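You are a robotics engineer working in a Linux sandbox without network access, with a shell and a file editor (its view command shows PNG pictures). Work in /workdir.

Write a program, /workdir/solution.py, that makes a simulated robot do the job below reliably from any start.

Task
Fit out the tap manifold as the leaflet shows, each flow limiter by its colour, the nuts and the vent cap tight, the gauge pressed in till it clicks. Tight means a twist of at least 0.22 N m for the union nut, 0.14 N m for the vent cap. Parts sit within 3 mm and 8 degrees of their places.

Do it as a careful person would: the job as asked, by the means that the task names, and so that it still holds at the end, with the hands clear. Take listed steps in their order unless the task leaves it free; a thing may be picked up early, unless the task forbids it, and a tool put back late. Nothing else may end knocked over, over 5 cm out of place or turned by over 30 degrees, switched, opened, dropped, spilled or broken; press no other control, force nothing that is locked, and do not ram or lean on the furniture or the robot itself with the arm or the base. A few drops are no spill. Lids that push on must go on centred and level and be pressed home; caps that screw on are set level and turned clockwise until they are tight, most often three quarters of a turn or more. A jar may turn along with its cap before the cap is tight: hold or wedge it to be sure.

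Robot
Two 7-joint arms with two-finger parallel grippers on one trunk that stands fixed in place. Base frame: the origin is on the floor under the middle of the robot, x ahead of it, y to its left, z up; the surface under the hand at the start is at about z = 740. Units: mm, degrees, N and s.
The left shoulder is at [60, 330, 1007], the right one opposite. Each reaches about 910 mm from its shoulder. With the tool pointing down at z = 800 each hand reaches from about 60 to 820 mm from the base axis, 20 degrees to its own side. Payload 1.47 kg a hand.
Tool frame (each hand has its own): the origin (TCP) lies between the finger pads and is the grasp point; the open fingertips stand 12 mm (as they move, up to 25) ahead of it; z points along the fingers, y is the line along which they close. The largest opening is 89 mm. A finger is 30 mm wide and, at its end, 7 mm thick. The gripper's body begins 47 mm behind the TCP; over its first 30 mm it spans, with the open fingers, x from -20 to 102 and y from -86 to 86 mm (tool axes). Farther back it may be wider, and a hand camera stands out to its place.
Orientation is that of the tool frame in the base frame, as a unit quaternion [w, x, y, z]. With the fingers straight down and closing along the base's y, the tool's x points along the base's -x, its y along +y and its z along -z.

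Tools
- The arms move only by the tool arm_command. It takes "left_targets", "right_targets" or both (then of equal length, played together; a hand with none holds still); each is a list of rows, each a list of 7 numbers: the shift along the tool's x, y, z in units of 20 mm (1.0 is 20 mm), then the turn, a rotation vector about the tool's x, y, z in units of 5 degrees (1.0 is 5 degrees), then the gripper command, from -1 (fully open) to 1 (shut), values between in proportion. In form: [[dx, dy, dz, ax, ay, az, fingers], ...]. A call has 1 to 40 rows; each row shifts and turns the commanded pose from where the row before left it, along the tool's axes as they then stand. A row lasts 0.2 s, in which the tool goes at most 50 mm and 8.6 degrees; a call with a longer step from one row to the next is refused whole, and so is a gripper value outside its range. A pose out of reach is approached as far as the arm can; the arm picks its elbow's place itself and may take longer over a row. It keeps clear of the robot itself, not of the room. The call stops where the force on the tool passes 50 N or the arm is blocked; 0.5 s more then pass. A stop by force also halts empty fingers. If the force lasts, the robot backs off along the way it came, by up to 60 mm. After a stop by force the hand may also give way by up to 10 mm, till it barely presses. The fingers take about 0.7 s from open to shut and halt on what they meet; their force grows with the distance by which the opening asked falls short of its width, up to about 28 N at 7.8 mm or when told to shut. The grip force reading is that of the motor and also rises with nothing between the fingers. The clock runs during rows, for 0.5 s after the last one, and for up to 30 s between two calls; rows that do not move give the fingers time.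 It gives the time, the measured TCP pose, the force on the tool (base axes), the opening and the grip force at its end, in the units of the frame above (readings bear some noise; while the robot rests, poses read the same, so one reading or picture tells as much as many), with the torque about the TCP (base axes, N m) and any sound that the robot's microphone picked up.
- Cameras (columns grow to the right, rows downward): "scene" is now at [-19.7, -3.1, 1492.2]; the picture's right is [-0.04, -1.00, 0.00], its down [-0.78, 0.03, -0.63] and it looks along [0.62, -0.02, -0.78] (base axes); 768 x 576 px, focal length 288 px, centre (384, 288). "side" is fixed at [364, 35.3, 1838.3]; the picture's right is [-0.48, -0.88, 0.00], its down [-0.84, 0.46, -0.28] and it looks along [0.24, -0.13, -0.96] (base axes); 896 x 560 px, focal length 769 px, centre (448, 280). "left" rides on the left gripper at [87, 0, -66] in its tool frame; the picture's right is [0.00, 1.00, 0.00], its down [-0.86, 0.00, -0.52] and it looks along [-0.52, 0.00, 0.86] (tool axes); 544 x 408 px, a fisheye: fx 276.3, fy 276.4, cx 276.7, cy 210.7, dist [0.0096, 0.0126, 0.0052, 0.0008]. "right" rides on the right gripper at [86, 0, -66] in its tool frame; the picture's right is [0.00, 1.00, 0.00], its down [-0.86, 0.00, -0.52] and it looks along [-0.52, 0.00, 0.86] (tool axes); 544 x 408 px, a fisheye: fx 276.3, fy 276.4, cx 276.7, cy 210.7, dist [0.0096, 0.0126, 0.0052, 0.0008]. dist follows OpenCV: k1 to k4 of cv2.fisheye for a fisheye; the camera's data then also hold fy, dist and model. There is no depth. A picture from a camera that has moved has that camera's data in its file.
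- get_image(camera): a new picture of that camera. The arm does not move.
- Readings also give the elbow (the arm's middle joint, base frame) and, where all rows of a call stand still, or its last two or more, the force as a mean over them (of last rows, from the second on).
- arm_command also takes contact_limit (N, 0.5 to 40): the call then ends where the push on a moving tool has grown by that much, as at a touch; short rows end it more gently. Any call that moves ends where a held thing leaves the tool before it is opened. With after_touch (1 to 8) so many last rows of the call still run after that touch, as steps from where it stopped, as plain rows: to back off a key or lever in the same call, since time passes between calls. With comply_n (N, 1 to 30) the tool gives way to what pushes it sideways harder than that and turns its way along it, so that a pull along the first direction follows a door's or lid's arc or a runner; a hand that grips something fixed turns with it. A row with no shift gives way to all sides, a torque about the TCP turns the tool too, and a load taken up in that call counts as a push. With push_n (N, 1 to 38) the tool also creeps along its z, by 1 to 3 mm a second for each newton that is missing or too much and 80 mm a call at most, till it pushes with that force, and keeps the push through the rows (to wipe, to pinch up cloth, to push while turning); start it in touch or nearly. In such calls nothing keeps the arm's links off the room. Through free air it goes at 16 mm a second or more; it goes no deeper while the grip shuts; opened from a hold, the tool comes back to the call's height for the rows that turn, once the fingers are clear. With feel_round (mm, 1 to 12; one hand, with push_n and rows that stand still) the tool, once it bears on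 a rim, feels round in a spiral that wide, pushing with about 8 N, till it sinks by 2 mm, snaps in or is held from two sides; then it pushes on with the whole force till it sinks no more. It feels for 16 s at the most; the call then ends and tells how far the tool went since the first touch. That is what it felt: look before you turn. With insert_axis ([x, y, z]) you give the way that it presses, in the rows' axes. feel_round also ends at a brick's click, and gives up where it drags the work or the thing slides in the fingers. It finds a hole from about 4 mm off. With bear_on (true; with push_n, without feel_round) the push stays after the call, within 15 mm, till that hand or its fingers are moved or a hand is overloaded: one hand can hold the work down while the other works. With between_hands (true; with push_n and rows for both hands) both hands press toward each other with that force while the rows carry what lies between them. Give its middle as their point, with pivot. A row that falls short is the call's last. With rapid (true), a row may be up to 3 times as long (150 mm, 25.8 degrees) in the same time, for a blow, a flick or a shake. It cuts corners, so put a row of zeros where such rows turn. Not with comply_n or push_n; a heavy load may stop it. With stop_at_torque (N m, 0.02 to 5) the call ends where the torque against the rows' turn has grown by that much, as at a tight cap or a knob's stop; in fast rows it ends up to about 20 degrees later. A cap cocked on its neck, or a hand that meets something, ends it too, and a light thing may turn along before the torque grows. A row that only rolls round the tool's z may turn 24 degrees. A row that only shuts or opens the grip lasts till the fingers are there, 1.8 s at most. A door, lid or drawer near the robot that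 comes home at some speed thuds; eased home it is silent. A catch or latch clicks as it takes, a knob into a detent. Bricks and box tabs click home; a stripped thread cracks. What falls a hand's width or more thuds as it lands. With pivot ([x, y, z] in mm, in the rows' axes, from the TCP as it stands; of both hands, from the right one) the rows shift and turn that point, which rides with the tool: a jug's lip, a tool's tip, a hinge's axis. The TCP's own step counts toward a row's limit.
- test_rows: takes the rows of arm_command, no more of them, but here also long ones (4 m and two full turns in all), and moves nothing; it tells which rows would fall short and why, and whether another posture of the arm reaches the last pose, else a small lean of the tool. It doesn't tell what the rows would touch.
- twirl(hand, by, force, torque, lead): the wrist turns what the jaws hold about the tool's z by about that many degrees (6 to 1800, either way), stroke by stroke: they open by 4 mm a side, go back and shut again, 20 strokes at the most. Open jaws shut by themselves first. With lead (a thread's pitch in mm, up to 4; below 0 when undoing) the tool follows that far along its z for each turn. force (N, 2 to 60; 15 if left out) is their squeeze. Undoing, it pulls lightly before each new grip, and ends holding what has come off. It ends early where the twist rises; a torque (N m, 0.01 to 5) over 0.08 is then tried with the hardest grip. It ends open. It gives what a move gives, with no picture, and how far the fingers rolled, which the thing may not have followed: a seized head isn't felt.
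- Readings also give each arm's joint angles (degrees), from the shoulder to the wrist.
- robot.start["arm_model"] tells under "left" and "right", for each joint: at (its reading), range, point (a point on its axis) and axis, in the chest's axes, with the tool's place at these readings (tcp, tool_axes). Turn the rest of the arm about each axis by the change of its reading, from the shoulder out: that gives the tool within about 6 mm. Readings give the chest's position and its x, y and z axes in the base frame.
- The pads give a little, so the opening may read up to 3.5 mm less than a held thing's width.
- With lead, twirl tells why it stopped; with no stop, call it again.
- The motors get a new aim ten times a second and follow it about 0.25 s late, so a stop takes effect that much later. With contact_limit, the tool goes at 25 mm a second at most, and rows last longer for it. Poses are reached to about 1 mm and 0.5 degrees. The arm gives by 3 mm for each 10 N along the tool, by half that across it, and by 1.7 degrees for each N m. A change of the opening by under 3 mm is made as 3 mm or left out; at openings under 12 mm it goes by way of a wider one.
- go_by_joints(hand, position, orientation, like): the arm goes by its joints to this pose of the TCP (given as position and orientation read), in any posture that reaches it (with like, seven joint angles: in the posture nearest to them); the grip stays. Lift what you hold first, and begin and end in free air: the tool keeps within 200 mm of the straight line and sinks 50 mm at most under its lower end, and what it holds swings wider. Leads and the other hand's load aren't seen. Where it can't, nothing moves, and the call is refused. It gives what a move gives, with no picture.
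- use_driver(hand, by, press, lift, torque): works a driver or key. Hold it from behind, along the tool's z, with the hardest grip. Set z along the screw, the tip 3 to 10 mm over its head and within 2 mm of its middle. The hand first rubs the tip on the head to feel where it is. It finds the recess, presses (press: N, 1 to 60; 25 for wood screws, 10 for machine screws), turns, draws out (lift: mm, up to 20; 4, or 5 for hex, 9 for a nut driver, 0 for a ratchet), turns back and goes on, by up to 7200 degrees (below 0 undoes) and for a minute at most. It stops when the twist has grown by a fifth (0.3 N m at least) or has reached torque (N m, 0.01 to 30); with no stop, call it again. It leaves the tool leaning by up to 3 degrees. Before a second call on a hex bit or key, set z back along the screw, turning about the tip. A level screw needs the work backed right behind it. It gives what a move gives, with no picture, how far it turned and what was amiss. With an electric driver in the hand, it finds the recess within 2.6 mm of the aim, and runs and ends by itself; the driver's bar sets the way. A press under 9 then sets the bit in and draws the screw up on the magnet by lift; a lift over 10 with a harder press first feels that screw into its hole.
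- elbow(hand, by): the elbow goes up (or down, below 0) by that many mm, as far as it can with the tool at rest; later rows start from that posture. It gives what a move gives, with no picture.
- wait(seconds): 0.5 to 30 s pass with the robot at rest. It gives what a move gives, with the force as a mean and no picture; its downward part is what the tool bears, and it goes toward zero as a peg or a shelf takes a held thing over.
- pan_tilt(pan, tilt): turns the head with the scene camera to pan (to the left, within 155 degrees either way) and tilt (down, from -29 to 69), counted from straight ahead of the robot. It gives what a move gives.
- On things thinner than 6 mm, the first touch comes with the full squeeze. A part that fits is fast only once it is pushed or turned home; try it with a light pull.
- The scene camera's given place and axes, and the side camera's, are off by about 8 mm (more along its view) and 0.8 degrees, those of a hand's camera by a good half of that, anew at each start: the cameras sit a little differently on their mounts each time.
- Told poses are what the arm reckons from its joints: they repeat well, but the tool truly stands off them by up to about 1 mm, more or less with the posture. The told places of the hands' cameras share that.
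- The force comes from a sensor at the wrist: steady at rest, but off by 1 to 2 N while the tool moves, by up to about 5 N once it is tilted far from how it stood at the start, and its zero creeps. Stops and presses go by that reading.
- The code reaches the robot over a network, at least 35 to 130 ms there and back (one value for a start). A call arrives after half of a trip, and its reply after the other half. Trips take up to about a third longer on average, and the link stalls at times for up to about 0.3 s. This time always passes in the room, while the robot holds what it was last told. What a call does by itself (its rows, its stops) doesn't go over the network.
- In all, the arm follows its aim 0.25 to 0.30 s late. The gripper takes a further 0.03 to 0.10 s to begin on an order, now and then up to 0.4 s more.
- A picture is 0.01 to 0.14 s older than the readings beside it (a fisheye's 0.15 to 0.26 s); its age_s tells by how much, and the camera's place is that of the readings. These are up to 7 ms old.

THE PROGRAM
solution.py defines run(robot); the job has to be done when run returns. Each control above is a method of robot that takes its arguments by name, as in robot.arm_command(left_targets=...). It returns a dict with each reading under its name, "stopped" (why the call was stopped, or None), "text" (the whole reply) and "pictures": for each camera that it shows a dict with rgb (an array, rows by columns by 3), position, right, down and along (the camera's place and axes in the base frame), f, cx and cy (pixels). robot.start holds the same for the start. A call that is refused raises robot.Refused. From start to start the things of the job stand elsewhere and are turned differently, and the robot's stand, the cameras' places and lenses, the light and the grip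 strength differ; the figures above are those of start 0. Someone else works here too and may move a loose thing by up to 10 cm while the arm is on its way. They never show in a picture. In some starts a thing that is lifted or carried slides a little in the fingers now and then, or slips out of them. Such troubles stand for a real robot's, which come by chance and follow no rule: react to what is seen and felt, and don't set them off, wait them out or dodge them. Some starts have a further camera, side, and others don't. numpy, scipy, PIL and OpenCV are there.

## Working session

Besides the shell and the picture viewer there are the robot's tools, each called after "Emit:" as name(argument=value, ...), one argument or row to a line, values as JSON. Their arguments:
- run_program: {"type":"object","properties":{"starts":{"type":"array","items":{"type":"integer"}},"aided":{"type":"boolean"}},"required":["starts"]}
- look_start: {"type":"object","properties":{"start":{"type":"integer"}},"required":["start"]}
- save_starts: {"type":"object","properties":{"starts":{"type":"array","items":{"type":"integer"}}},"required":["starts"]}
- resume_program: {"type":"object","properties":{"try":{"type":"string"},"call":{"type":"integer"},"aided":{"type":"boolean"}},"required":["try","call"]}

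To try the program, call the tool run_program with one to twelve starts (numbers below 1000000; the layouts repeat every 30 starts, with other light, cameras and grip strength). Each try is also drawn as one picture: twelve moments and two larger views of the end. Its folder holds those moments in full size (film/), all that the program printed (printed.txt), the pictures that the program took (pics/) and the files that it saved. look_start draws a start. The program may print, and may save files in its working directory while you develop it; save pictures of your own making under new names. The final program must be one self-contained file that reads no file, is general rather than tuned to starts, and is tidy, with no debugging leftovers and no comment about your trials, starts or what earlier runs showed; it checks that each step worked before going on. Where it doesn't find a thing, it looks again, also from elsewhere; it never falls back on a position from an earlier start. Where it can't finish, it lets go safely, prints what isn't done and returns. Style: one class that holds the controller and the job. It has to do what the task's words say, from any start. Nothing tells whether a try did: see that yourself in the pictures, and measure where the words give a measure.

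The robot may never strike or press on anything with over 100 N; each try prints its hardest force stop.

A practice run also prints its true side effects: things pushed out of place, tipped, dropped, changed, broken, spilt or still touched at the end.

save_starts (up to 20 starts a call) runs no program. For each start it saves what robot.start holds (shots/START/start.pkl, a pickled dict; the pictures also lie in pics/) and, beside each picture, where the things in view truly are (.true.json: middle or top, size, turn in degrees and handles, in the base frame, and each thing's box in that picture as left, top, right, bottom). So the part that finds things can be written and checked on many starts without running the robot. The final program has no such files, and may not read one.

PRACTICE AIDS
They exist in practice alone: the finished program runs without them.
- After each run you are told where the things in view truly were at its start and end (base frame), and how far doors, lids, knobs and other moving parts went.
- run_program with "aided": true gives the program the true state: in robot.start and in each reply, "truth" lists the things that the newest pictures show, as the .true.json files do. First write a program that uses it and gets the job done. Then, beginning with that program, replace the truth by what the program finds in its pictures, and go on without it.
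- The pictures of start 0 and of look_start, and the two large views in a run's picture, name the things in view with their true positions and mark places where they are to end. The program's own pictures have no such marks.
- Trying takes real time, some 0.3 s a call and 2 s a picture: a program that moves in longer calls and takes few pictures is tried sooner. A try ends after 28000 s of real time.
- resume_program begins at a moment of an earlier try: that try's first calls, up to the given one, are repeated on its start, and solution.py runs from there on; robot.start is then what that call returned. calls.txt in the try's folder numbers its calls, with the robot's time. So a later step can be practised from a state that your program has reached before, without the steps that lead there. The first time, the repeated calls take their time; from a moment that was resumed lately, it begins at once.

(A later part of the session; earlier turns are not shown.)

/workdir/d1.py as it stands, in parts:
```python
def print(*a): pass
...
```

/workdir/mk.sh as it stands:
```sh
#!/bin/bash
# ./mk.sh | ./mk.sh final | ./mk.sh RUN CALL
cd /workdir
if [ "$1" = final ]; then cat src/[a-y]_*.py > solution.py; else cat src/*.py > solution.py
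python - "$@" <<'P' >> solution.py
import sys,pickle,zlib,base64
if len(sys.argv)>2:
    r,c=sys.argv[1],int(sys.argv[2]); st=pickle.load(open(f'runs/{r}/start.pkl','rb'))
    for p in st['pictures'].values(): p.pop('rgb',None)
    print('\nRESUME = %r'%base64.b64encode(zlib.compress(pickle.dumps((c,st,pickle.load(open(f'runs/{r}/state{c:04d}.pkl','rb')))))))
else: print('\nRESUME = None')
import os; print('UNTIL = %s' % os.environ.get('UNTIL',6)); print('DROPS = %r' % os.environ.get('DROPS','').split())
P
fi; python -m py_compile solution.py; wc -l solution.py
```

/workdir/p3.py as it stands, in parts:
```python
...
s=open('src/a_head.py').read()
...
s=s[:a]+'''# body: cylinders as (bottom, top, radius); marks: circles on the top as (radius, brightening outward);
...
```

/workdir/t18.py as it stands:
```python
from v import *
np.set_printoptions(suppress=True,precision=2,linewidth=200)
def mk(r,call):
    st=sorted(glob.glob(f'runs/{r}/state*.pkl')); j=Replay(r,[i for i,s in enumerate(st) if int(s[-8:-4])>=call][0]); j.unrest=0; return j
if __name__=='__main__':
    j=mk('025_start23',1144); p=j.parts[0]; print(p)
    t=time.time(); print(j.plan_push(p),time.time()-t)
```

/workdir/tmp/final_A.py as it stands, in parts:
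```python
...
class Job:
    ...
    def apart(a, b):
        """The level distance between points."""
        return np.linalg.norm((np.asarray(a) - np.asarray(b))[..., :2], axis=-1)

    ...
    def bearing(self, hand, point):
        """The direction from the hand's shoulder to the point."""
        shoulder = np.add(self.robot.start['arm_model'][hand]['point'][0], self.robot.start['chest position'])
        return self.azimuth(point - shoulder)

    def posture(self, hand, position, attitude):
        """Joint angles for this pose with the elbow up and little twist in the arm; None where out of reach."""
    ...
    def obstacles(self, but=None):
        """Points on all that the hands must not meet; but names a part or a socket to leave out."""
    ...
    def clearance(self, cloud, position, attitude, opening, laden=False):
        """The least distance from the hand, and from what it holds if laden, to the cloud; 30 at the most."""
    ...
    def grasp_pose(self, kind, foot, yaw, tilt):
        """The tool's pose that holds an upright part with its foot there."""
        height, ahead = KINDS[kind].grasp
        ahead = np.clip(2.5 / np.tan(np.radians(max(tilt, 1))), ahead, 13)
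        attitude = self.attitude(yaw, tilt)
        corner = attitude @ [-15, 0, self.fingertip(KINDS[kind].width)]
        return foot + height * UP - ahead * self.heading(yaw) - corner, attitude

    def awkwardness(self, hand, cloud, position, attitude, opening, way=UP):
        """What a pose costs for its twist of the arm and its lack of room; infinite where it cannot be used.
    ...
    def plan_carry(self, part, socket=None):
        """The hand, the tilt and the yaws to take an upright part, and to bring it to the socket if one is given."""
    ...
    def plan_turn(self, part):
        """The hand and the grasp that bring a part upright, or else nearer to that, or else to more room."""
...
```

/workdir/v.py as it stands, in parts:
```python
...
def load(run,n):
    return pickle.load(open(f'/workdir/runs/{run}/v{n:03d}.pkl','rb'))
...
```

Emit:
run_program(
  starts=[120,121,122,123,124,125,126,127],
)

```text
start 120: the program ran to its end; ended at 1609 s after 1007 calls; force stops 0; side effects: none; picture: runs/048_start120/film.png
truly, at the start (base frame, mm): mesh strainer middle [586.0, -69.0, 750.0], turned 119.0 degrees; green flow limiter middle [485.0, -173.0, 748.0], turned 85.0 degrees; hose tail middle [754.0, 160.0, 760.0], turned -25.0 degrees; mesh strainer middle [594.0, -207.0, 750.0], turned 133.0 degrees; orange flow limiter middle [432.0, -389.0, 748.0], turned 29.0 degrees; hose tail middle [432.0, 67.0, 760.0], turned 142.0 degrees; mesh strainer middle [767.0, 5.0, 750.0], turned -124.0 degrees; blue flow limiter middle [384.0, -225.0, 748.0], turned -61.0 degrees; hose tail middle [581.0, 284.0, 760.0], turned 44.0 degrees; mesh strainer middle [592.0, 29.0, 750.0], turned -68.0 degrees; green flow limiter middle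 [500.0, -375.0, 748.0], turned -174.0 degrees; hose tail middle [495.0, 56.0, 760.0], turned -52.0 degrees; union nut middle [586.0, -118.0, 752.0], turned -61.0 degrees; union nut middle [578.0, -252.0, 752.0], turned 178.0 degrees; union nut middle [585.0, -338.0, 752.0], turned 165.0 degrees; union nut middle [691.0, -440.0, 752.0], turned -161.0 degrees
truly, at the end (base frame, mm): mesh strainer middle [686.0, -123.0, 801.0], turned 85.0 degrees; hose tail middle [685.0, -57.0, 838.0], turned -42.0 degrees; mesh strainer middle [686.0, -188.0, 801.0], turned 124.0 degrees; orange flow limiter middle [685.0, -57.0, 819.0], turned 53.0 degrees; hose tail middle [685.0, -122.0, 838.0], turned 117.0 degrees; mesh strainer middle [686.0, -56.0, 801.0], turned -127.0 degrees; hose tail middle [686.0, 10.0, 838.0], turned 48.0 degrees; mesh strainer middle [686.0, 10.0, 801.0], turned -59.0 degrees; green flow limiter middle [686.0, -188.0, 819.0], turned -156.0 degrees; hose tail middle [686.0, -189.0, 838.0], turned -82.0 degrees; union nut middle [686.0, 9.0, 821.0], turned -60.0 degrees; union nut middle [686.0, -57.0, 821.0], turned -178.0 degrees; union nut middle [686.0, -123.0, 821.0], turned 171.0 degrees; union nut middle [686.0, -189.0, 821.0], turned -146.0 degrees; pressure gauge middle [686.0, 75.0, 813.0], turned -95.0 degrees; vent cap middle [686.0, -255.0, 807.0], turned -69.0 degrees
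Setback: the orange slipped in the fingers
The manifold is fitted out.

start 121: the program ran to its end; ended at 610 s after 301 calls; force stops 0; side effects: none; picture: runs/048_start121/film.png
truly, at the start (base frame, mm): mesh strainer middle [603.0, 45.0, 750.0], turned -102.0 degrees; green flow limiter middle [457.0, -143.0, 748.0], turned 142.0 degrees; hose tail middle [614.0, 374.0, 760.0], turned -94.0 degrees; mesh strainer middle [781.0, 414.0, 750.0], turned -51.0 degrees; orange flow limiter middle [631.0, -372.0, 748.0], turned -50.0 degrees; hose tail middle [458.0, 355.0, 760.0], turned 39.0 degrees; mesh strainer middle [739.0, 232.0, 750.0], turned 13.0 degrees; blue flow limiter middle [454.0, -103.0, 748.0], turned 99.0 degrees; hose tail middle [571.0, 360.0, 760.0], turned -89.0 degrees; mesh strainer middle [553.0, 263.0, 750.0], turned -176.0 degrees; green flow limiter middle [513.0, -174.0, 748.0], turned -15.0 degrees; hose tail middle [524.0, 66.0, 760.0], turned 30.0 degrees; union nut middle [543.0, -45.0, 752.0], turned -174.0 degrees; union nut middle [583.0, -148.0, 752.0], turned 173.0 degrees; union nut middle [698.0, -279.0, 752.0], turned -18.0 degrees; union nut middle [570.0, -212.0, 752.0], turned -96.0 degrees
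truly, at the end (base frame, mm): mesh strainer middle [603.0, 45.0, 750.0], turned -102.0 degrees; green flow limiter middle [457.0, -143.0, 748.0], turned 142.0 degrees; hose tail middle [614.0, 374.0, 760.0], turned -94.0 degrees; mesh strainer middle [851.0, 379.0, 750.0], turned -49.0 degrees; orange flow limiter middle [631.0, -372.0, 748.0], turned -50.0 degrees; hose tail middle [458.0, 355.0, 760.0], turned 39.0 degrees; mesh strainer middle [739.0, 232.0, 750.0], turned 13.0 degrees; blue flow limiter middle [454.0, -103.0, 748.0], turned 99.0 degrees; hose tail middle [571.0, 360.0, 760.0], turned -89.0 degrees; mesh strainer middle [553.0, 263.0, 750.0], turned -176.0 degrees; green flow limiter middle [513.0, -174.0, 748.0], turned -15.0 degrees; hose tail middle [524.0, 66.0, 760.0], turned 30.0 degrees; union nut middle [543.0, -45.0, 752.0], turned -174.0 degrees; union nut middle [583.0, -148.0, 752.0], turned 173.0 degrees; union nut middle [698.0, -279.0, 752.0], turned -18.0 degrees; union nut middle [570.0, -212.0, 752.0], turned -96.0 degrees
Setback: the strainer is not as it was
Setback: no hand gets at the strainer
Setback: no hand gets at the strainer
Setback: no hand gets at the strainer
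Setback: no hand gets at the strainer
Setback: no hand gets at the strainer
Setback: no hand gets at the strainer
Setback: no hand gets at the strainer
Setback: no hand gets at the strainer
Setback: no hand gets at the strainer
Setback: no hand gets at the strainer
Setback: no hand gets at the strainer
Setback: no hand gets at the strainer
Setback: no hand gets at the strainer
Setback: no hand gets at the strainer
Setback: no hand gets at the strainer
Setback: no hand gets at the strainer
Setback: no hand gets at the strainer
Setback: no hand gets at the strainer
Setback: no hand gets at the strainer
Setback: no hand gets at the strainer
Setback: no hand gets at the strainer
Setback: no hand gets at the strainer
Setback: no hand gets at the strainer
Setback: no hand gets at the strainer
Setback: no hand gets at the strainer
Setback: no hand gets at the strainer
Setback: no hand gets at the strainer
Not done: strainer at tap 1, strainer at tap 2, strainer at tap 3, strainer at tap 4, green at tap 1, orange at tap 2, blue at tap 3, green at tap 4, tail at tap 1, tail at tap 2, tail at tap 3, tail at tap 4, nut at tap 1, nut at tap 2, nut at tap 3, nut at tap 4, gauge at the gauge port, cap at the vent

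start 122: the program ran to its end; ended at 1422 s after 938 calls; force stops 0; side effects: none; picture: runs/048_start122/film.png
truly, at the start (base frame, mm): mesh strainer middle [572.0, 203.0, 750.0], turned -109.0 degrees; green flow limiter middle [515.0, -168.0, 748.0], turned 128.0 degrees; hose tail middle [550.0, 64.0, 760.0], turned -85.0 degrees; mesh strainer middle [407.0, 99.0, 750.0], turned 165.0 degrees; orange flow limiter middle [578.0, -341.0, 748.0], turned -147.0 degrees; hose tail middle [351.0, 303.0, 760.0], turned 50.0 degrees; mesh strainer middle [454.0, -11.0, 750.0], turned 5.0 degrees; blue flow limiter middle [512.0, -127.0, 748.0], turned -107.0 degrees; hose tail middle [749.0, 264.0, 760.0], turned 75.0 degrees; mesh strainer middle [416.0, 1.0, 750.0], turned -135.0 degrees; green flow limiter middle [653.0, -300.0, 748.0], turned 67.0 degrees; hose tail middle [597.0, -39.0, 760.0], turned -174.0 degrees; union nut middle [538.0, -52.0, 752.0], turned -89.0 degrees; union nut middle [593.0, -164.0, 752.0], turned -55.0 degrees; union nut middle [685.0, -356.0, 752.0], turned 160.0 degrees; union nut middle [674.0, -436.0, 752.0], turned -47.0 degrees
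truly, at the end (base frame, mm): mesh strainer middle [686.0, 109.0, 801.0], turned -120.0 degrees; green flow limiter middle [686.0, 110.0, 819.0], turned 139.0 degrees; hose tail middle [685.0, -23.0, 838.0], turned -98.0 degrees; mesh strainer middle [686.0, 43.0, 801.0], turned 162.0 degrees; orange flow limiter middle [685.0, 43.0, 819.0], turned -115.0 degrees; hose tail middle [686.0, 110.0, 838.0], turned 36.0 degrees; mesh strainer middle [686.0, -88.0, 801.0], turned -22.0 degrees; blue flow limiter middle [686.0, -23.0, 819.0], turned -89.0 degrees; hose tail middle [685.0, 43.0, 838.0], turned 55.0 degrees; mesh strainer middle [686.0, -23.0, 801.0], turned -128.0 degrees; green flow limiter middle [686.0, -89.0, 819.0], turned 83.0 degrees; hose tail middle [686.0, -89.0, 838.0], turned -179.0 degrees; union nut middle [686.0, 109.0, 821.0], turned -82.0 degrees; union nut middle [686.0, 43.0, 821.0], turned -52.0 degrees; union nut middle [686.0, -23.0, 821.0], turned 174.0 degrees; union nut middle [686.0, -89.0, 821.0], turned -25.0 degrees
Setback: the green slipped in the fingers
The manifold is fitted out.

start 123: the program ran to its end; ended at 1371 s after 924 calls; force stops 0; side effects: none; picture: runs/048_start123/film.png
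truly, at the start (base frame, mm): mesh strainer middle [596.0, 316.0, 750.0], turned 48.0 degrees; green flow limiter middle [451.0, -175.0, 748.0], turned -18.0 degrees; hose tail middle [598.0, 102.0, 760.0], turned 151.0 degrees; mesh strainer middle [600.0, -29.0, 750.0], turned -47.0 degrees; orange flow limiter middle [635.0, -292.0, 748.0], turned -6.0 degrees; hose tail middle [455.0, 8.0, 760.0], turned 22.0 degrees; mesh strainer middle [510.0, 120.0, 750.0], turned -136.0 degrees; blue flow limiter middle [510.0, -223.0, 748.0], turned -13.0 degrees; hose tail middle [768.0, 48.0, 760.0], turned -74.0 degrees; mesh strainer middle [597.0, -120.0, 750.0], turned -157.0 degrees; green flow limiter middle [587.0, -310.0, 748.0], turned 94.0 degrees; hose tail middle [764.0, -141.0, 760.0], turned 76.0 degrees; union nut middle [531.0, -130.0, 752.0], turned -58.0 degrees; union nut middle [585.0, -199.0, 752.0], turned -111.0 degrees; union nut middle [681.0, -299.0, 752.0], turned -88.0 degrees; union nut middle [738.0, -444.0, 752.0], turned -105.0 degrees
truly, at the end (base frame, mm): mesh strainer middle [685.0, 59.0, 801.0], turned 18.0 degrees; green flow limiter middle [686.0, 59.0, 819.0], turned 11.0 degrees; hose tail middle [685.0, 59.0, 838.0], turned 144.0 degrees; mesh strainer middle [686.0, -73.0, 801.0], turned -51.0 degrees; orange flow limiter middle [686.0, -7.0, 819.0], turned 16.0 degrees; hose tail middle [686.0, -73.0, 838.0], turned 4.0 degrees; mesh strainer middle [686.0, -7.0, 801.0], turned -162.0 degrees; blue flow limiter middle [686.0, -73.0, 819.0], turned -5.0 degrees; hose tail middle [686.0, -7.0, 838.0], turned -82.0 degrees; mesh strainer middle [686.0, -139.0, 801.0], turned -166.0 degrees; green flow limiter middle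 [686.0, -139.0, 819.0], turned 111.0 degrees; hose tail middle [685.0, -139.0, 838.0], turned 76.0 degrees; union nut middle [686.0, 59.0, 821.0], turned -57.0 degrees; union nut middle [686.0, -7.0, 821.0], turned -112.0 degrees; union nut middle [686.0, -73.0, 821.0], turned -101.0 degrees; union nut middle [686.0, -139.0, 821.0], turned -92.0 degrees
Setback: the fingers did not get hold of the nut
The manifold is fitted out.

start 124: the program ran to its end; ended at 1465 s after 936 calls; force stops 0; side effects: none; picture: runs/048_start124/film.png
truly, at the start (base frame, mm): mesh strainer middle [743.0, 107.0, 750.0], turned -41.0 degrees; green flow limiter middle [420.0, 3.0, 748.0], turned 18.0 degrees; hose tail middle [606.0, -23.0, 760.0], turned -93.0 degrees; mesh strainer middle [621.0, 46.0, 750.0], turned -88.0 degrees; orange flow limiter middle [418.0, -192.0, 748.0], turned 160.0 degrees; hose tail middle [531.0, 363.0, 760.0], turned -25.0 degrees; mesh strainer middle [572.0, 204.0, 750.0], turned 21.0 degrees; blue flow limiter middle [506.0, -75.0, 748.0], turned -115.0 degrees; hose tail middle [543.0, 266.0, 760.0], turned -108.0 degrees; mesh strainer middle [583.0, 27.0, 750.0], turned 49.0 degrees; green flow limiter middle [448.0, -106.0, 748.0], turned 75.0 degrees; hose tail middle [774.0, 59.0, 760.0], turned 24.0 degrees; union nut middle [513.0, 66.0, 752.0], turned 38.0 degrees; union nut middle [554.0, -87.0, 752.0], turned 167.0 degrees; union nut middle [551.0, -188.0, 752.0], turned 120.0 degrees; union nut middle [557.0, -276.0, 752.0], turned 58.0 degrees
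truly, at the end (base frame, mm): mesh strainer middle [686.0, 93.0, 801.0], turned -54.0 degrees; green flow limiter middle [686.0, 159.0, 819.0], turned 43.0 degrees; hose tail middle [685.0, -39.0, 838.0], turned -97.0 degrees; mesh strainer middle [686.0, 27.0, 801.0], turned -94.0 degrees; orange flow limiter middle [686.0, 93.0, 819.0], turned -177.0 degrees; hose tail middle [685.0, 159.0, 838.0], turned -48.0 degrees; mesh strainer middle [686.0, 159.0, 801.0], turned 18.0 degrees; blue flow limiter middle [686.0, 27.0, 819.0], turned -109.0 degrees; hose tail middle [685.0, 93.0, 838.0], turned -122.0 degrees; mesh strainer middle [686.0, -39.0, 801.0], turned 28.0 degrees; green flow limiter middle [686.0, -39.0, 819.0], turned 92.0 degrees; hose tail middle [686.0, 26.0, 838.0], turned 19.0 degrees; union nut middle [686.0, 159.0, 821.0], turned 16.0 degrees; union nut middle [686.0, 93.0, 821.0], turned -175.0 degrees; union nut middle [686.0, 27.0, 821.0], turned 127.0 degrees; union nut middle [686.0, -39.0, 821.0], turned 64.0 degrees
Setback: the fingers did not get hold of the orange
The manifold is fitted out.

start 125: the program ran to its end; ended at 1291 s after 832 calls; force stops 0; side effects: none; picture: runs/048_start125/film.png
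truly, at the start (base frame, mm): mesh strainer middle [608.0, 170.0, 750.0], turned 126.0 degrees; green flow limiter middle [503.0, -1.0, 748.0], turned 23.0 degrees; hose tail middle [469.0, 377.0, 760.0], turned -112.0 degrees; mesh strainer middle [438.0, 137.0, 750.0], turned -91.0 degrees; orange flow limiter middle [614.0, -320.0, 748.0], turned -144.0 degrees; hose tail middle [536.0, 354.0, 760.0], turned -65.0 degrees; mesh strainer middle [759.0, 170.0, 750.0], turned -139.0 degrees; blue flow limiter middle [515.0, -67.0, 748.0], turned -68.0 degrees; hose tail middle [617.0, 372.0, 760.0], turned 26.0 degrees; mesh strainer middle [793.0, 247.0, 750.0], turned 28.0 degrees; green flow limiter middle [534.0, -254.0, 748.0], turned 24.0 degrees; hose tail middle [519.0, 129.0, 760.0], turned 151.0 degrees; union nut middle [582.0, 51.0, 752.0], turned 148.0 degrees; union nut middle [585.0, -47.0, 752.0], turned 24.0 degrees; union nut middle [648.0, -191.0, 752.0], turned -68.0 degrees; union nut middle [677.0, -330.0, 752.0], turned 26.0 degrees
truly, at the end (base frame, mm): mesh strainer middle [686.0, 93.0, 801.0], turned 131.0 degrees; green flow limiter middle [686.0, 159.0, 819.0], turned 44.0 degrees; hose tail middle [685.0, 159.0, 838.0], turned -139.0 degrees; mesh strainer middle [686.0, -39.0, 801.0], turned -127.0 degrees; orange flow limiter middle [685.0, 93.0, 819.0], turned -111.0 degrees; hose tail middle [685.0, 27.0, 838.0], turned -95.0 degrees; mesh strainer middle [686.0, 27.0, 801.0], turned -162.0 degrees; blue flow limiter middle [686.0, 27.0, 819.0], turned -54.0 degrees; hose tail middle [685.0, 93.0, 838.0], turned 0.0 degrees; mesh strainer middle [686.0, 158.0, 801.0], turned 15.0 degrees; green flow limiter middle [685.0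, -39.0, 819.0], turned 40.0 degrees; hose tail middle [685.0, -39.0, 838.0], turned 130.0 degrees; union nut middle [686.0, 159.0, 821.0], turned 124.0 degrees; union nut middle [686.0, 93.0, 821.0], turned 34.0 degrees; union nut middle [686.0, 27.0, 821.0], turned -63.0 degrees; union nut middle [686.0, -39.0, 821.0], turned 48.0 degrees
The manifold is fitted out.

start 126: the program ran to its end; ended at 1540 s after 1036 calls; force stops 0; side effects: none; picture: runs/048_start126/film.png
truly, at the start (base frame, mm): mesh strainer middle [487.0, 49.0, 750.0], turned 157.0 degrees; green flow limiter middle [541.0, -14.0, 748.0], turned -117.0 degrees; hose tail middle [534.0, 140.0, 760.0], turned 97.0 degrees; mesh strainer middle [500.0, 217.0, 750.0], turned 28.0 degrees; orange flow limiter middle [520.0, -273.0, 748.0], turned -146.0 degrees; hose tail middle [780.0, 254.0, 760.0], turned 134.0 degrees; mesh strainer middle [614.0, 371.0, 750.0], turned 145.0 degrees; blue flow limiter middle [593.0, -124.0, 748.0], turned 27.0 degrees; hose tail middle [768.0, -98.0, 760.0], turned 95.0 degrees; mesh strainer middle [619.0, 115.0, 750.0], turned -57.0 degrees; green flow limiter middle [408.0, -148.0, 748.0], turned -104.0 degrees; hose tail middle [543.0, 274.0, 760.0], turned 83.0 degrees; union nut middle [562.0, 45.0, 752.0], turned -49.0 degrees; union nut middle [582.0, -73.0, 752.0], turned -140.0 degrees; union nut middle [638.0, -227.0, 752.0], turned -95.0 degrees; union nut middle [574.0, -235.0, 752.0], turned -121.0 degrees
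truly, at the end (base frame, mm): mesh strainer middle [686.0, -88.0, 801.0], turned 124.0 degrees; green flow limiter middle [686.0, 109.0, 819.0], turned -100.0 degrees; hose tail middle [686.0, -22.0, 838.0], turned 91.0 degrees; mesh strainer middle [686.0, 44.0, 801.0], turned 4.0 degrees; orange flow limiter middle [685.0, 43.0, 819.0], turned -121.0 degrees; hose tail middle [686.0, 44.0, 838.0], turned 118.0 degrees; mesh strainer middle [686.0, 109.0, 801.0], turned 126.0 degrees; blue flow limiter middle [686.0, -22.0, 819.0], turned 36.0 degrees; hose tail middle [686.0, -89.0, 838.0], turned 98.0 degrees; mesh strainer middle [686.0, -23.0, 801.0], turned -64.0 degrees; green flow limiter middle [686.0, -88.0, 819.0], turned -109.0 degrees; hose tail middle [685.0, 109.0, 838.0], turned 62.0 degrees; union nut middle [686.0, 109.0, 821.0], turned -51.0 degrees; union nut middle [686.0, 43.0, 821.0], turned -138.0 degrees; union nut middle [686.0, -23.0, 821.0], turned -101.0 degrees; union nut middle [686.0, -89.0, 821.0], turned -151.0 degrees
Setback: the nut is not as it was
Setback: the cap slipped in the fingers
The manifold is fitted out.

start 127: the program ran to its end; ended at 1263 s after 827 calls; force stops 0; side effects: none; picture: runs/048_start127/film.png
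truly, at the start (base frame, mm): mesh strainer middle [636.0, 333.0, 750.0], turned 7.0 degrees; green flow limiter middle [554.0, -2.0, 748.0], turned -51.0 degrees; hose tail middle [555.0, 466.0, 760.0], turned 155.0 degrees; mesh strainer middle [543.0, 345.0, 750.0], turned 110.0 degrees; orange flow limiter middle [373.0, -137.0, 748.0], turned -130.0 degrees; hose tail middle [469.0, 117.0, 760.0], turned -52.0 degrees; mesh strainer middle [595.0, 355.0, 750.0], turned -78.0 degrees; blue flow limiter middle [483.0, -72.0, 748.0], turned -23.0 degrees; hose tail middle [578.0, 301.0, 760.0], turned 132.0 degrees; mesh strainer middle [758.0, -70.0, 750.0], turned 169.0 degrees; green flow limiter middle [500.0, -189.0, 748.0], turned -154.0 degrees; hose tail middle [532.0, 233.0, 760.0], turned 120.0 degrees; union nut middle [546.0, 71.0, 752.0], turned 101.0 degrees; union nut middle [564.0, -52.0, 752.0], turned -69.0 degrees; union nut middle [573.0, -186.0, 752.0], turned 153.0 degrees; union nut middle [603.0, -246.0, 752.0], turned 10.0 degrees
truly, at the end (base frame, mm): mesh strainer middle [686.0, 27.0, 801.0], turned -31.0 degrees; green flow limiter middle [685.0, 159.0, 819.0], turned -8.0 degrees; hose tail middle [685.0, 159.0, 838.0], turned 129.0 degrees; mesh strainer middle [686.0, 93.0, 801.0], turned 89.0 degrees; orange flow limiter middle [686.0, 93.0, 819.0], turned -94.0 degrees; hose tail middle [685.0, -39.0, 838.0], turned -76.0 degrees; mesh strainer middle [686.0, 159.0, 801.0], turned -90.0 degrees; blue flow limiter middle [686.0, 27.0, 819.0], turned -26.0 degrees; hose tail middle [686.0, 93.0, 838.0], turned 116.0 degrees; mesh strainer middle [686.0, -39.0, 801.0], turned -164.0 degrees; hose tail middle [686.0, 26.0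, 838.0], turned 96.0 degrees; union nut middle [686.0, 159.0, 821.0], turned 107.0 degrees; union nut middle [686.0, 93.0, 821.0], turned -67.0 degrees; union nut middle [686.0, 27.0, 821.0], turned 152.0 degrees; union nut middle [686.0, -39.0, 821.0], turned 14.0 degrees; pressure gauge middle [686.0, 225.0, 813.0], turned 83.0 degrees
The manifold is fitted out.
```

View /workdir/runs/048_start121/film.png

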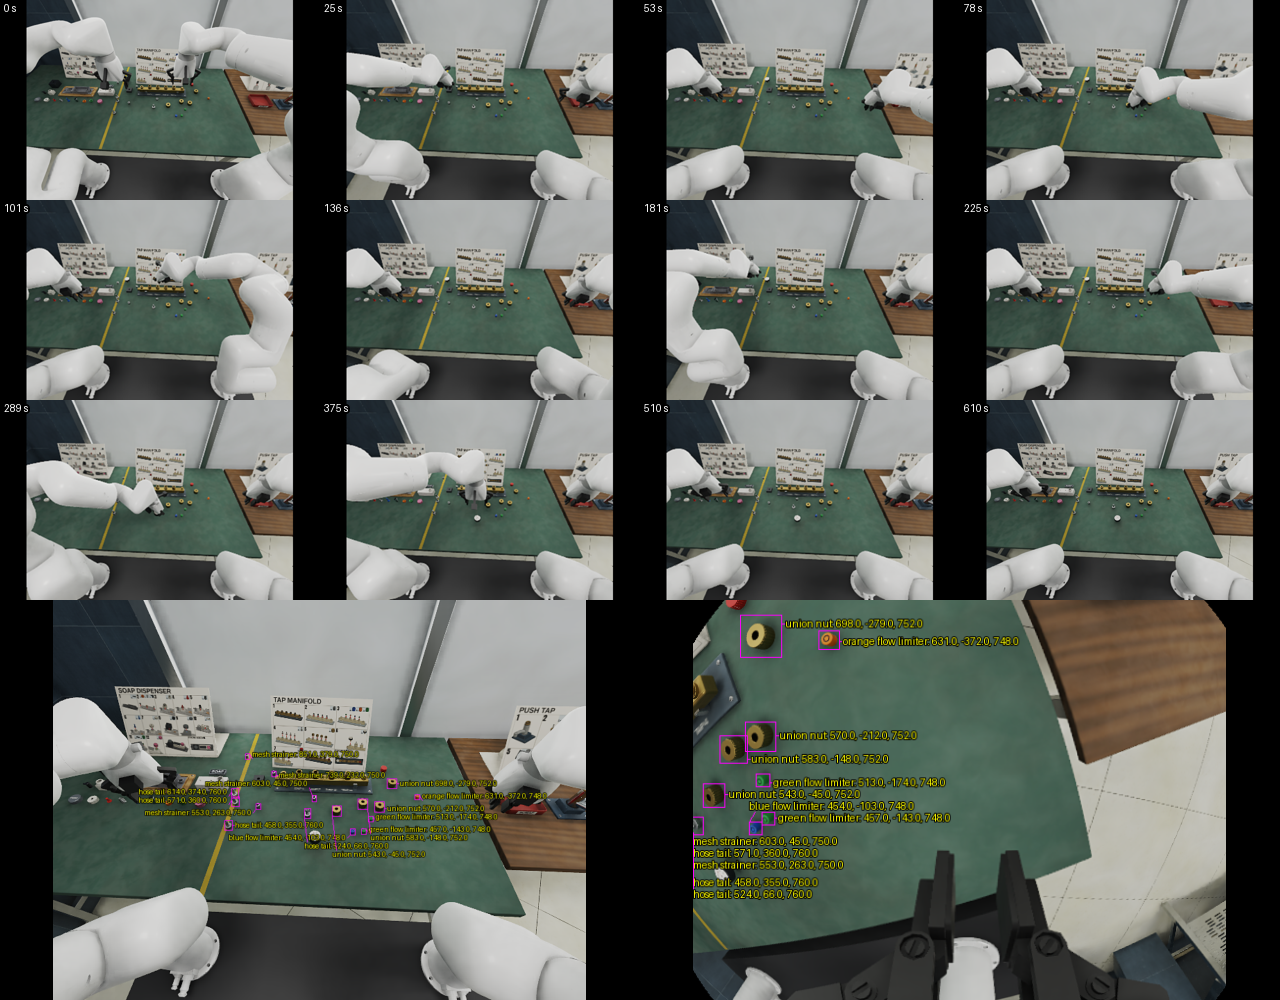

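```bash
cd /workdir; ls runs/048_start121 runs/048_start121/pics | head -120 | tr '\n' ' '; sed -n '125,200p' runs/048_start121/calls.txt | tr '\n' ';'; ls -d runs/*_start31 runs/*_start61 runs/*_start1
```

```text
runs/048_start121: calls.txt film film.png pics printed.txt solution.py  runs/048_start121/pics: 000_left.json 000_left.png 000_right.json 000_right.png 000_scene.json 000_scene.png 000_side.json 000_side.png 007_left.json 007_left.png 011_left.json 011_left.png 014_left.json 014_left.png 018_left.json 018_left.png 021_left.json 021_left.png 025_left.json 025_left.png 028_left.json 028_left.png 032_left.json 032_left.png 035_left.json 035_left.png 039_left.json 039_left.png 042_left.json 042_left.png 046_left.json 046_left.png 052_right.json 052_right.png 056_right.json 056_right.png 059_right.json 059_right.png 063_right.json 063_right.png 066_right.json 066_right.png 070_right.json 070_right.png 073_right.json 073_right.png 077_right.json 077_right.png 080_right.json 080_right.png 084_right.json 084_right.png 087_right.json 087_right.png 091_right.json 091_right.png 095_right.json 095_right.png 098_right.json 098_right.png 102_right.json 102_right.png 105_right.json 105_right.png 109_right.json 109_right.png 114_left.json 114_left.png 118_left.json 118_left.png 121_left.json 121_left.png 125_left.json 125_left.png 128_left.json 128_left.png 134_right.json 134_right.png 143_left.json 143_left.png 146_left.json 146_left.png 151_left.json 151_left.png 158_left.json 158_left.png 161_left.json 161_left.png 164_left.json 164_left.png 168_left.json 168_left.png 171_left.json 171_left.png 174_left.json 174_left.png 178_left.json 178_left.png 181_left.json 181_left.png 184_left.json 184_left.png 187_left.json 187_left.png 191_left.json 191_left.png 194_left.json 194_left.png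 198_right.json 198_right.png 202_right.json 125 160.1 s arm_command;126 161.3 s wait;127 161.4 s get_image;128 162.6 s wait;129 166.4 s arm_command;130 167.9 s arm_command;131 171.3 s arm_command;132 172.4 s wait;133 172.6 s get_image;134 174.7 s arm_command;135 175.8 s wait;136 175.9 s get_image;137 177.4 s arm_command;138 178.5 s wait;139 178.6 s get_image;140 180.1 s arm_command;141 181.2 s wait;142 181.3 s get_image;143 183.6 s arm_command;144 184.7 s wait;145 184.9 s get_image;146 187.1 s arm_command;147 188.2 s wait;148 188.4 s get_image;149 189.8 s arm_command;150 191.0 s wait;151 191.1 s get_image;152 192.4 s arm_command;153 193.5 s wait;154 193.6 s get_image;155 195.3 s arm_command;156 196.4 s wait;157 196.5 s get_image;158 198.0 s arm_command;159 199.1 s wait;160 199.2 s get_image;161 200.8 s arm_command;162 202.0 s wait;163 202.1 s get_image;164 203.8 s arm_command;165 204.9 s wait;166 205.0 s get_image;167 208.1 s arm_command;168 209.6 s arm_command;169 210.7 s wait;170 210.8 s get_image;171 212.1 s arm_command;172 213.2 s wait;173 213.3 s get_image;174 215.6 s arm_command;175 216.8 s wait;176 216.9 s get_image;177 218.4 s arm_command;178 219.5 s wait;179 219.6 s get_image;180 221.9 s arm_command;181 223.0 s wait;182 223.1 s get_image;183 225.4 s arm_command;184 226.5 s wait;185 226.6 s get_image;186 228.1 s arm_command;187 229.3 s wait;188 229.4 s get_image;189 230.7 s arm_command;190 231.8 s wait;191 231.9 s get_image;192 234.2 s arm_command;193 235.3 s wait;194 235.4 s get_image;195 237.5 s arm_command;196 238.6 s wait;197 238.8 s get_image;198 240.2 s arm_command;199 241.4 s wait;200 241.5 s get_image;runs/027_start61
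runs/029_start61
runs/030_start61
runs/031_start61
runs/033_start31ls: cannot access 'runs/*_start1': No such file or directory
```

```bash
cd /workdir && ./mk.sh
```

```text
1780 solution.py
```

Emit:
run_program(
  starts=[121],
  aided=true,
)

```text
start 121: the program ran to its end; ended at 1786 s after 1175 calls; force stops 0; side effects: none; picture: runs/049_start121/film.png
truly, at the start (base frame, mm): mesh strainer middle [603.0, 45.0, 750.0], turned -102.0 degrees; green flow limiter middle [457.0, -143.0, 748.0], turned 142.0 degrees; hose tail middle [614.0, 374.0, 760.0], turned -94.0 degrees; mesh strainer middle [781.0, 414.0, 750.0], turned -51.0 degrees; orange flow limiter middle [631.0, -372.0, 748.0], turned -50.0 degrees; hose tail middle [458.0, 355.0, 760.0], turned 39.0 degrees; mesh strainer middle [739.0, 232.0, 750.0], turned 13.0 degrees; blue flow limiter middle [454.0, -103.0, 748.0], turned 99.0 degrees; hose tail middle [571.0, 360.0, 760.0], turned -89.0 degrees; mesh strainer middle [553.0, 263.0, 750.0], turned -176.0 degrees; green flow limiter middle [513.0, -174.0, 748.0], turned -15.0 degrees; hose tail middle [524.0, 66.0, 760.0], turned 30.0 degrees; union nut middle [543.0, -45.0, 752.0], turned -174.0 degrees; union nut middle [583.0, -148.0, 752.0], turned 173.0 degrees; union nut middle [698.0, -279.0, 752.0], turned -18.0 degrees; union nut middle [570.0, -212.0, 752.0], turned -96.0 degrees
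truly, at the end (base frame, mm): mesh strainer middle [686.0, -89.0, 801.0], turned -131.0 degrees; green flow limiter middle [686.0, 110.0, 819.0], turned 171.0 degrees; hose tail middle [686.0, -89.0, 838.0], turned -35.0 degrees; mesh strainer middle [686.0, 109.0, 801.0], turned -89.0 degrees; orange flow limiter middle [686.0, 43.0, 819.0], turned -16.0 degrees; hose tail middle [685.0, 43.0, 838.0], turned 34.0 degrees; mesh strainer middle [686.0, -23.0, 801.0], turned -55.0 degrees; hose tail middle [686.0, 110.0, 838.0], turned -112.0 degrees; mesh strainer middle [686.0, 43.0, 801.0], turned 161.0 degrees; green flow limiter middle [686.0, -89.0, 819.0], turned -12.0 degrees; hose tail middle [685.0, -23.0, 838.0], turned 18.0 degrees; union nut middle [686.0, 109.0, 821.0], turned -167.0 degrees; union nut middle [686.0, 43.0, 821.0], turned 169.0 degrees; union nut middle [686.0, -89.0, 821.0], turned -26.0 degrees; union nut middle [686.0, -23.0, 821.0], turned -93.0 degrees; pressure gauge middle [686.0, 175.0, 813.0], turned -151.0 degrees
Setback: the blue is not as it was
Setback: the tail slipped in the fingers
Setback: the nut slipped in the fingers
The manifold is fitted out.
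```

```bash
cd /workdir && cp tmp/final_A.py solution.py; grep -m3 -E "stock|find_leaflet" runs/049_start121/log.txt | cut -c1-600; cat > t26.py <<'P'
from t18 import *
j=mk('049_start121',0)
p=min(j.parts,key=lambda p:j.apart(p.foot,(781,414,0))); print(j.leaflet,[ (q.kind,q.foot) for q in j.parts if q.foot[0]>720])
S=j.scenery; print(S[j.apart(S,(851,379,0))<110][::10])
p.foot=np.array([851,379,740.]); cloud=j.obstacles(but=p)
print(j.plan_carry(p)); print(j.plan_turn(p))
for tilt in (15,25,32,39,46,55):
    for off in (-24,0,24):
        yaw=j.bearing('left',p.foot)+off; pos,att=j.grasp_pose('strainer',p.foot,yaw,tilt)
        print(tilt,off,pos,round(j.clearance(cloud,pos,att,28),1),j.posture('left',pos,att),j.posture('left',np.append(pos[:2],900),att),j.awkwardness('left',cloud,pos,att,28))
P
python t26.py
```

```text
#77 find_leaflet L24 -> [775.  31.  -3.]
#108 find_leaflet L34 -> [775.  34.  -3.]
#108 stock 4277 missing () blu[ 454.4 -103.9]0.89 ora[ 631.  -371.9]0.88 gre[ 458. -143.]0.88 gre[ 514.4 -173.8]0.88 gau[805.7 329.9]0.86 nut[ 698.5 -278.9]0.83 nut[ 570.7 -212. ]0.82 nut[544.2 -44.8]0.81 str[603.1  45. ]0.80 nut[ 583.  -148.4]0.80 str[781.8 414.7]0.80 cap[ 788.4 -255.6]0.77 str[740.2 233. ]0.76 tai[523.6  66.9]0.74 str[554.2 263.6]0.74 tai[571.4 360.4]0.66 tai[458.4 353.9]0.64 tai[613.9 376.1]0.64
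[775.  34.  -3.] [('gauge', array([805.65, 329.92, 740.  ])), ('strainer', array([781.78, 414.73, 740.  ])), ('cap', array([ 788.37, -255.58,  740.  ])), ('strainer', array([740.22, 232.99, 740.  ]))]
[[746. 364. 746.]
 [786. 364. 746.]
 [806. 372. 746.]
 [826. 372. 746.]
 [846. 368. 746.]
 [870. 364. 746.]
 [890. 364. 746.]
 [914. 364. 746.]
 [934. 364. 746.]
 [954. 364. 746.]
 [766. 364. 753.]
 [798. 364. 753.]
 [810. 372. 753.]
 [826. 364. 753.]
 [842. 364. 753.]
 [862. 368. 753.]
 [882. 368. 753.]
 [906. 364. 753.]
 [922. 372. 753.]
 [938. 368. 753.]
 [950. 372. 753.]
 [814. 368. 760.]
 [934. 368. 760.]
 [942. 368. 767.]]
namespace(cost=inf)
(None, None)
15 -24 [849.77 379.46 777.52] -2.5 None None inf
15 0 [849.69 378.92 777.52] -0.9 None None inf
15 24 [849.84 378.39 777.52] -0.9 None None inf
25 -24 [848.82 379.81 778.49] -2.0 [ -9.93  66.76   8.33  52.89   6.42  38.6  -32.82] [ -9.41  57.79   6.99  48.96   6.74  51.24 -30.48] inf
25 0 [848.68 378.86 778.49] -0.9 [-3.55 63.98 -0.01 58.47 -0.   32.55  0.  ] [-3.55 54.28 -0.   55.66 -0.   45.06 -0.  ] inf
25 24 [848.94 377.92 778.49] -1.0 [ 2.84 66.77 -8.34 52.87 -6.43 38.61 32.82] [ 2.31 57.8  -7.   48.94 -6.74 51.25 30.48] inf
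32 -24 [845.83 380.93 778.64] -1.8 [-14.3   62.55  13.95  65.14   8.45  25.38 -38.06] [-13.23  51.24  11.4   64.39   9.84  36.86 -35.14] inf
32 0 [845.49 378.66 778.64] -0.9 [-3.55 59.85 -0.01 70.24 -0.   17.92  0.  ] [-3.55 48.2  -0.01 70.13 -0.   29.68  0.  ] inf
32 24 [846.1  376.45 778.64] -0.7 [  7.21  62.56 -13.96  65.12  -8.46  25.38  38.06] [  6.13  51.25 -11.41  64.37  -9.84  36.87  35.14] inf
39 -24 [842.5  382.17 778.36] -1.4 [-20.46  61.67  22.13  73.33   9.17  13.99 -44.05] [-18.64  48.33  18.23  74.5   12.82  24.83 -40.96] inf
39 0 [841.95 378.44 778.36] -0.7 [-3.54 58.2  -0.01 78.21 -0.    4.6   0.  ] [-3.54 44.95 -0.01 80.13 -0.   15.92  0.  ] inf
39 24 [842.96 374.81 778.36] -0.7 [ 13.37  61.68 -22.14  73.32  -9.18  14.    44.05] [ 11.54  48.34 -18.24  74.49 -12.83  24.84  40.96] inf
46 -24 [839.23 383.39 777.65] -1.2 [-28.4   64.08  32.62  79.1    6.1    3.92 -49.06] [-26.58  48.5   28.64  81.86  13.55  13.88 -46.88] inf
46 0 [838.47 378.22 777.65] -0.7 [-3.54 58.41 -0.01 83.46  0.   -7.86  0.  ] [-3.54 43.64 -0.01 87.36 -0.    3.01  0.  ] inf
46 24 [839.87 373.19 777.65] -0.7 [ 21.3   64.09 -32.63  79.08  -6.11   3.93  49.06] [ 19.49  48.51 -28.65  81.85 -13.56  13.89  46.87] inf
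55 -24 [835.2  384.89 776.12] -1.8 [-38.42  71.57  45.48  83.79  -3.65  -6.54 -52.63] [-39.11  54.21  44.78  88.84   5.23   1.1  -49.61] inf
55 0 [834.16 377.96 776.12] -4.3 [ -3.54  60.9   -0.01  86.86   0.01 -22.76  -0.  ] [ -3.54  44.23  -0.01  93.48   0.   -12.7   -0.  ] inf
55 24 [836.04 371.2  776.12] -4.6 [ 31.32  71.59 -45.49  83.77   3.64  -6.53  52.64] [ 32.01  54.23 -44.78  88.82  -5.24   1.11  49.62] inf
```

```bash
cd /workdir && python - <<'P'
import cv2,numpy as np,glob,json
fs=sorted(glob.glob('runs/048_start121/pics/*_left.png'))
print([f[-12:-9] for f in fs])
sel=[f for f in fs if f[-12:-9] in ('143','146','151')]+[f for f in fs if int(f[-12:-9])>236][:9]
ims=[]
for f in sel:
    im=cv2.imread(f); cv2.putText(im,f[-12:-9]+str(np.round(json.load(open(f[:-3]+'json'))['position'])),(5,20),0,.6,(0,255,255),2); ims.append(im)
while len(ims)%4: ims.append(0*ims[0])
cv2.imwrite('tmp/s.png',np.vstack([np.hstack(ims[i:i+4]) for i in range(0,len(ims),4)]))
P
```

```text
['000', '007', '011', '014', '018', '021', '025', '028', '032', '035', '039', '042', '046', '114', '118', '121', '125', '128', '143', '146', '151', '158', '161', '164', '168', '171', '174', '178', '181', '184', '187', '191', '194', '240', '243', '246', '251', '256', '267', '270', '276', '282']
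```

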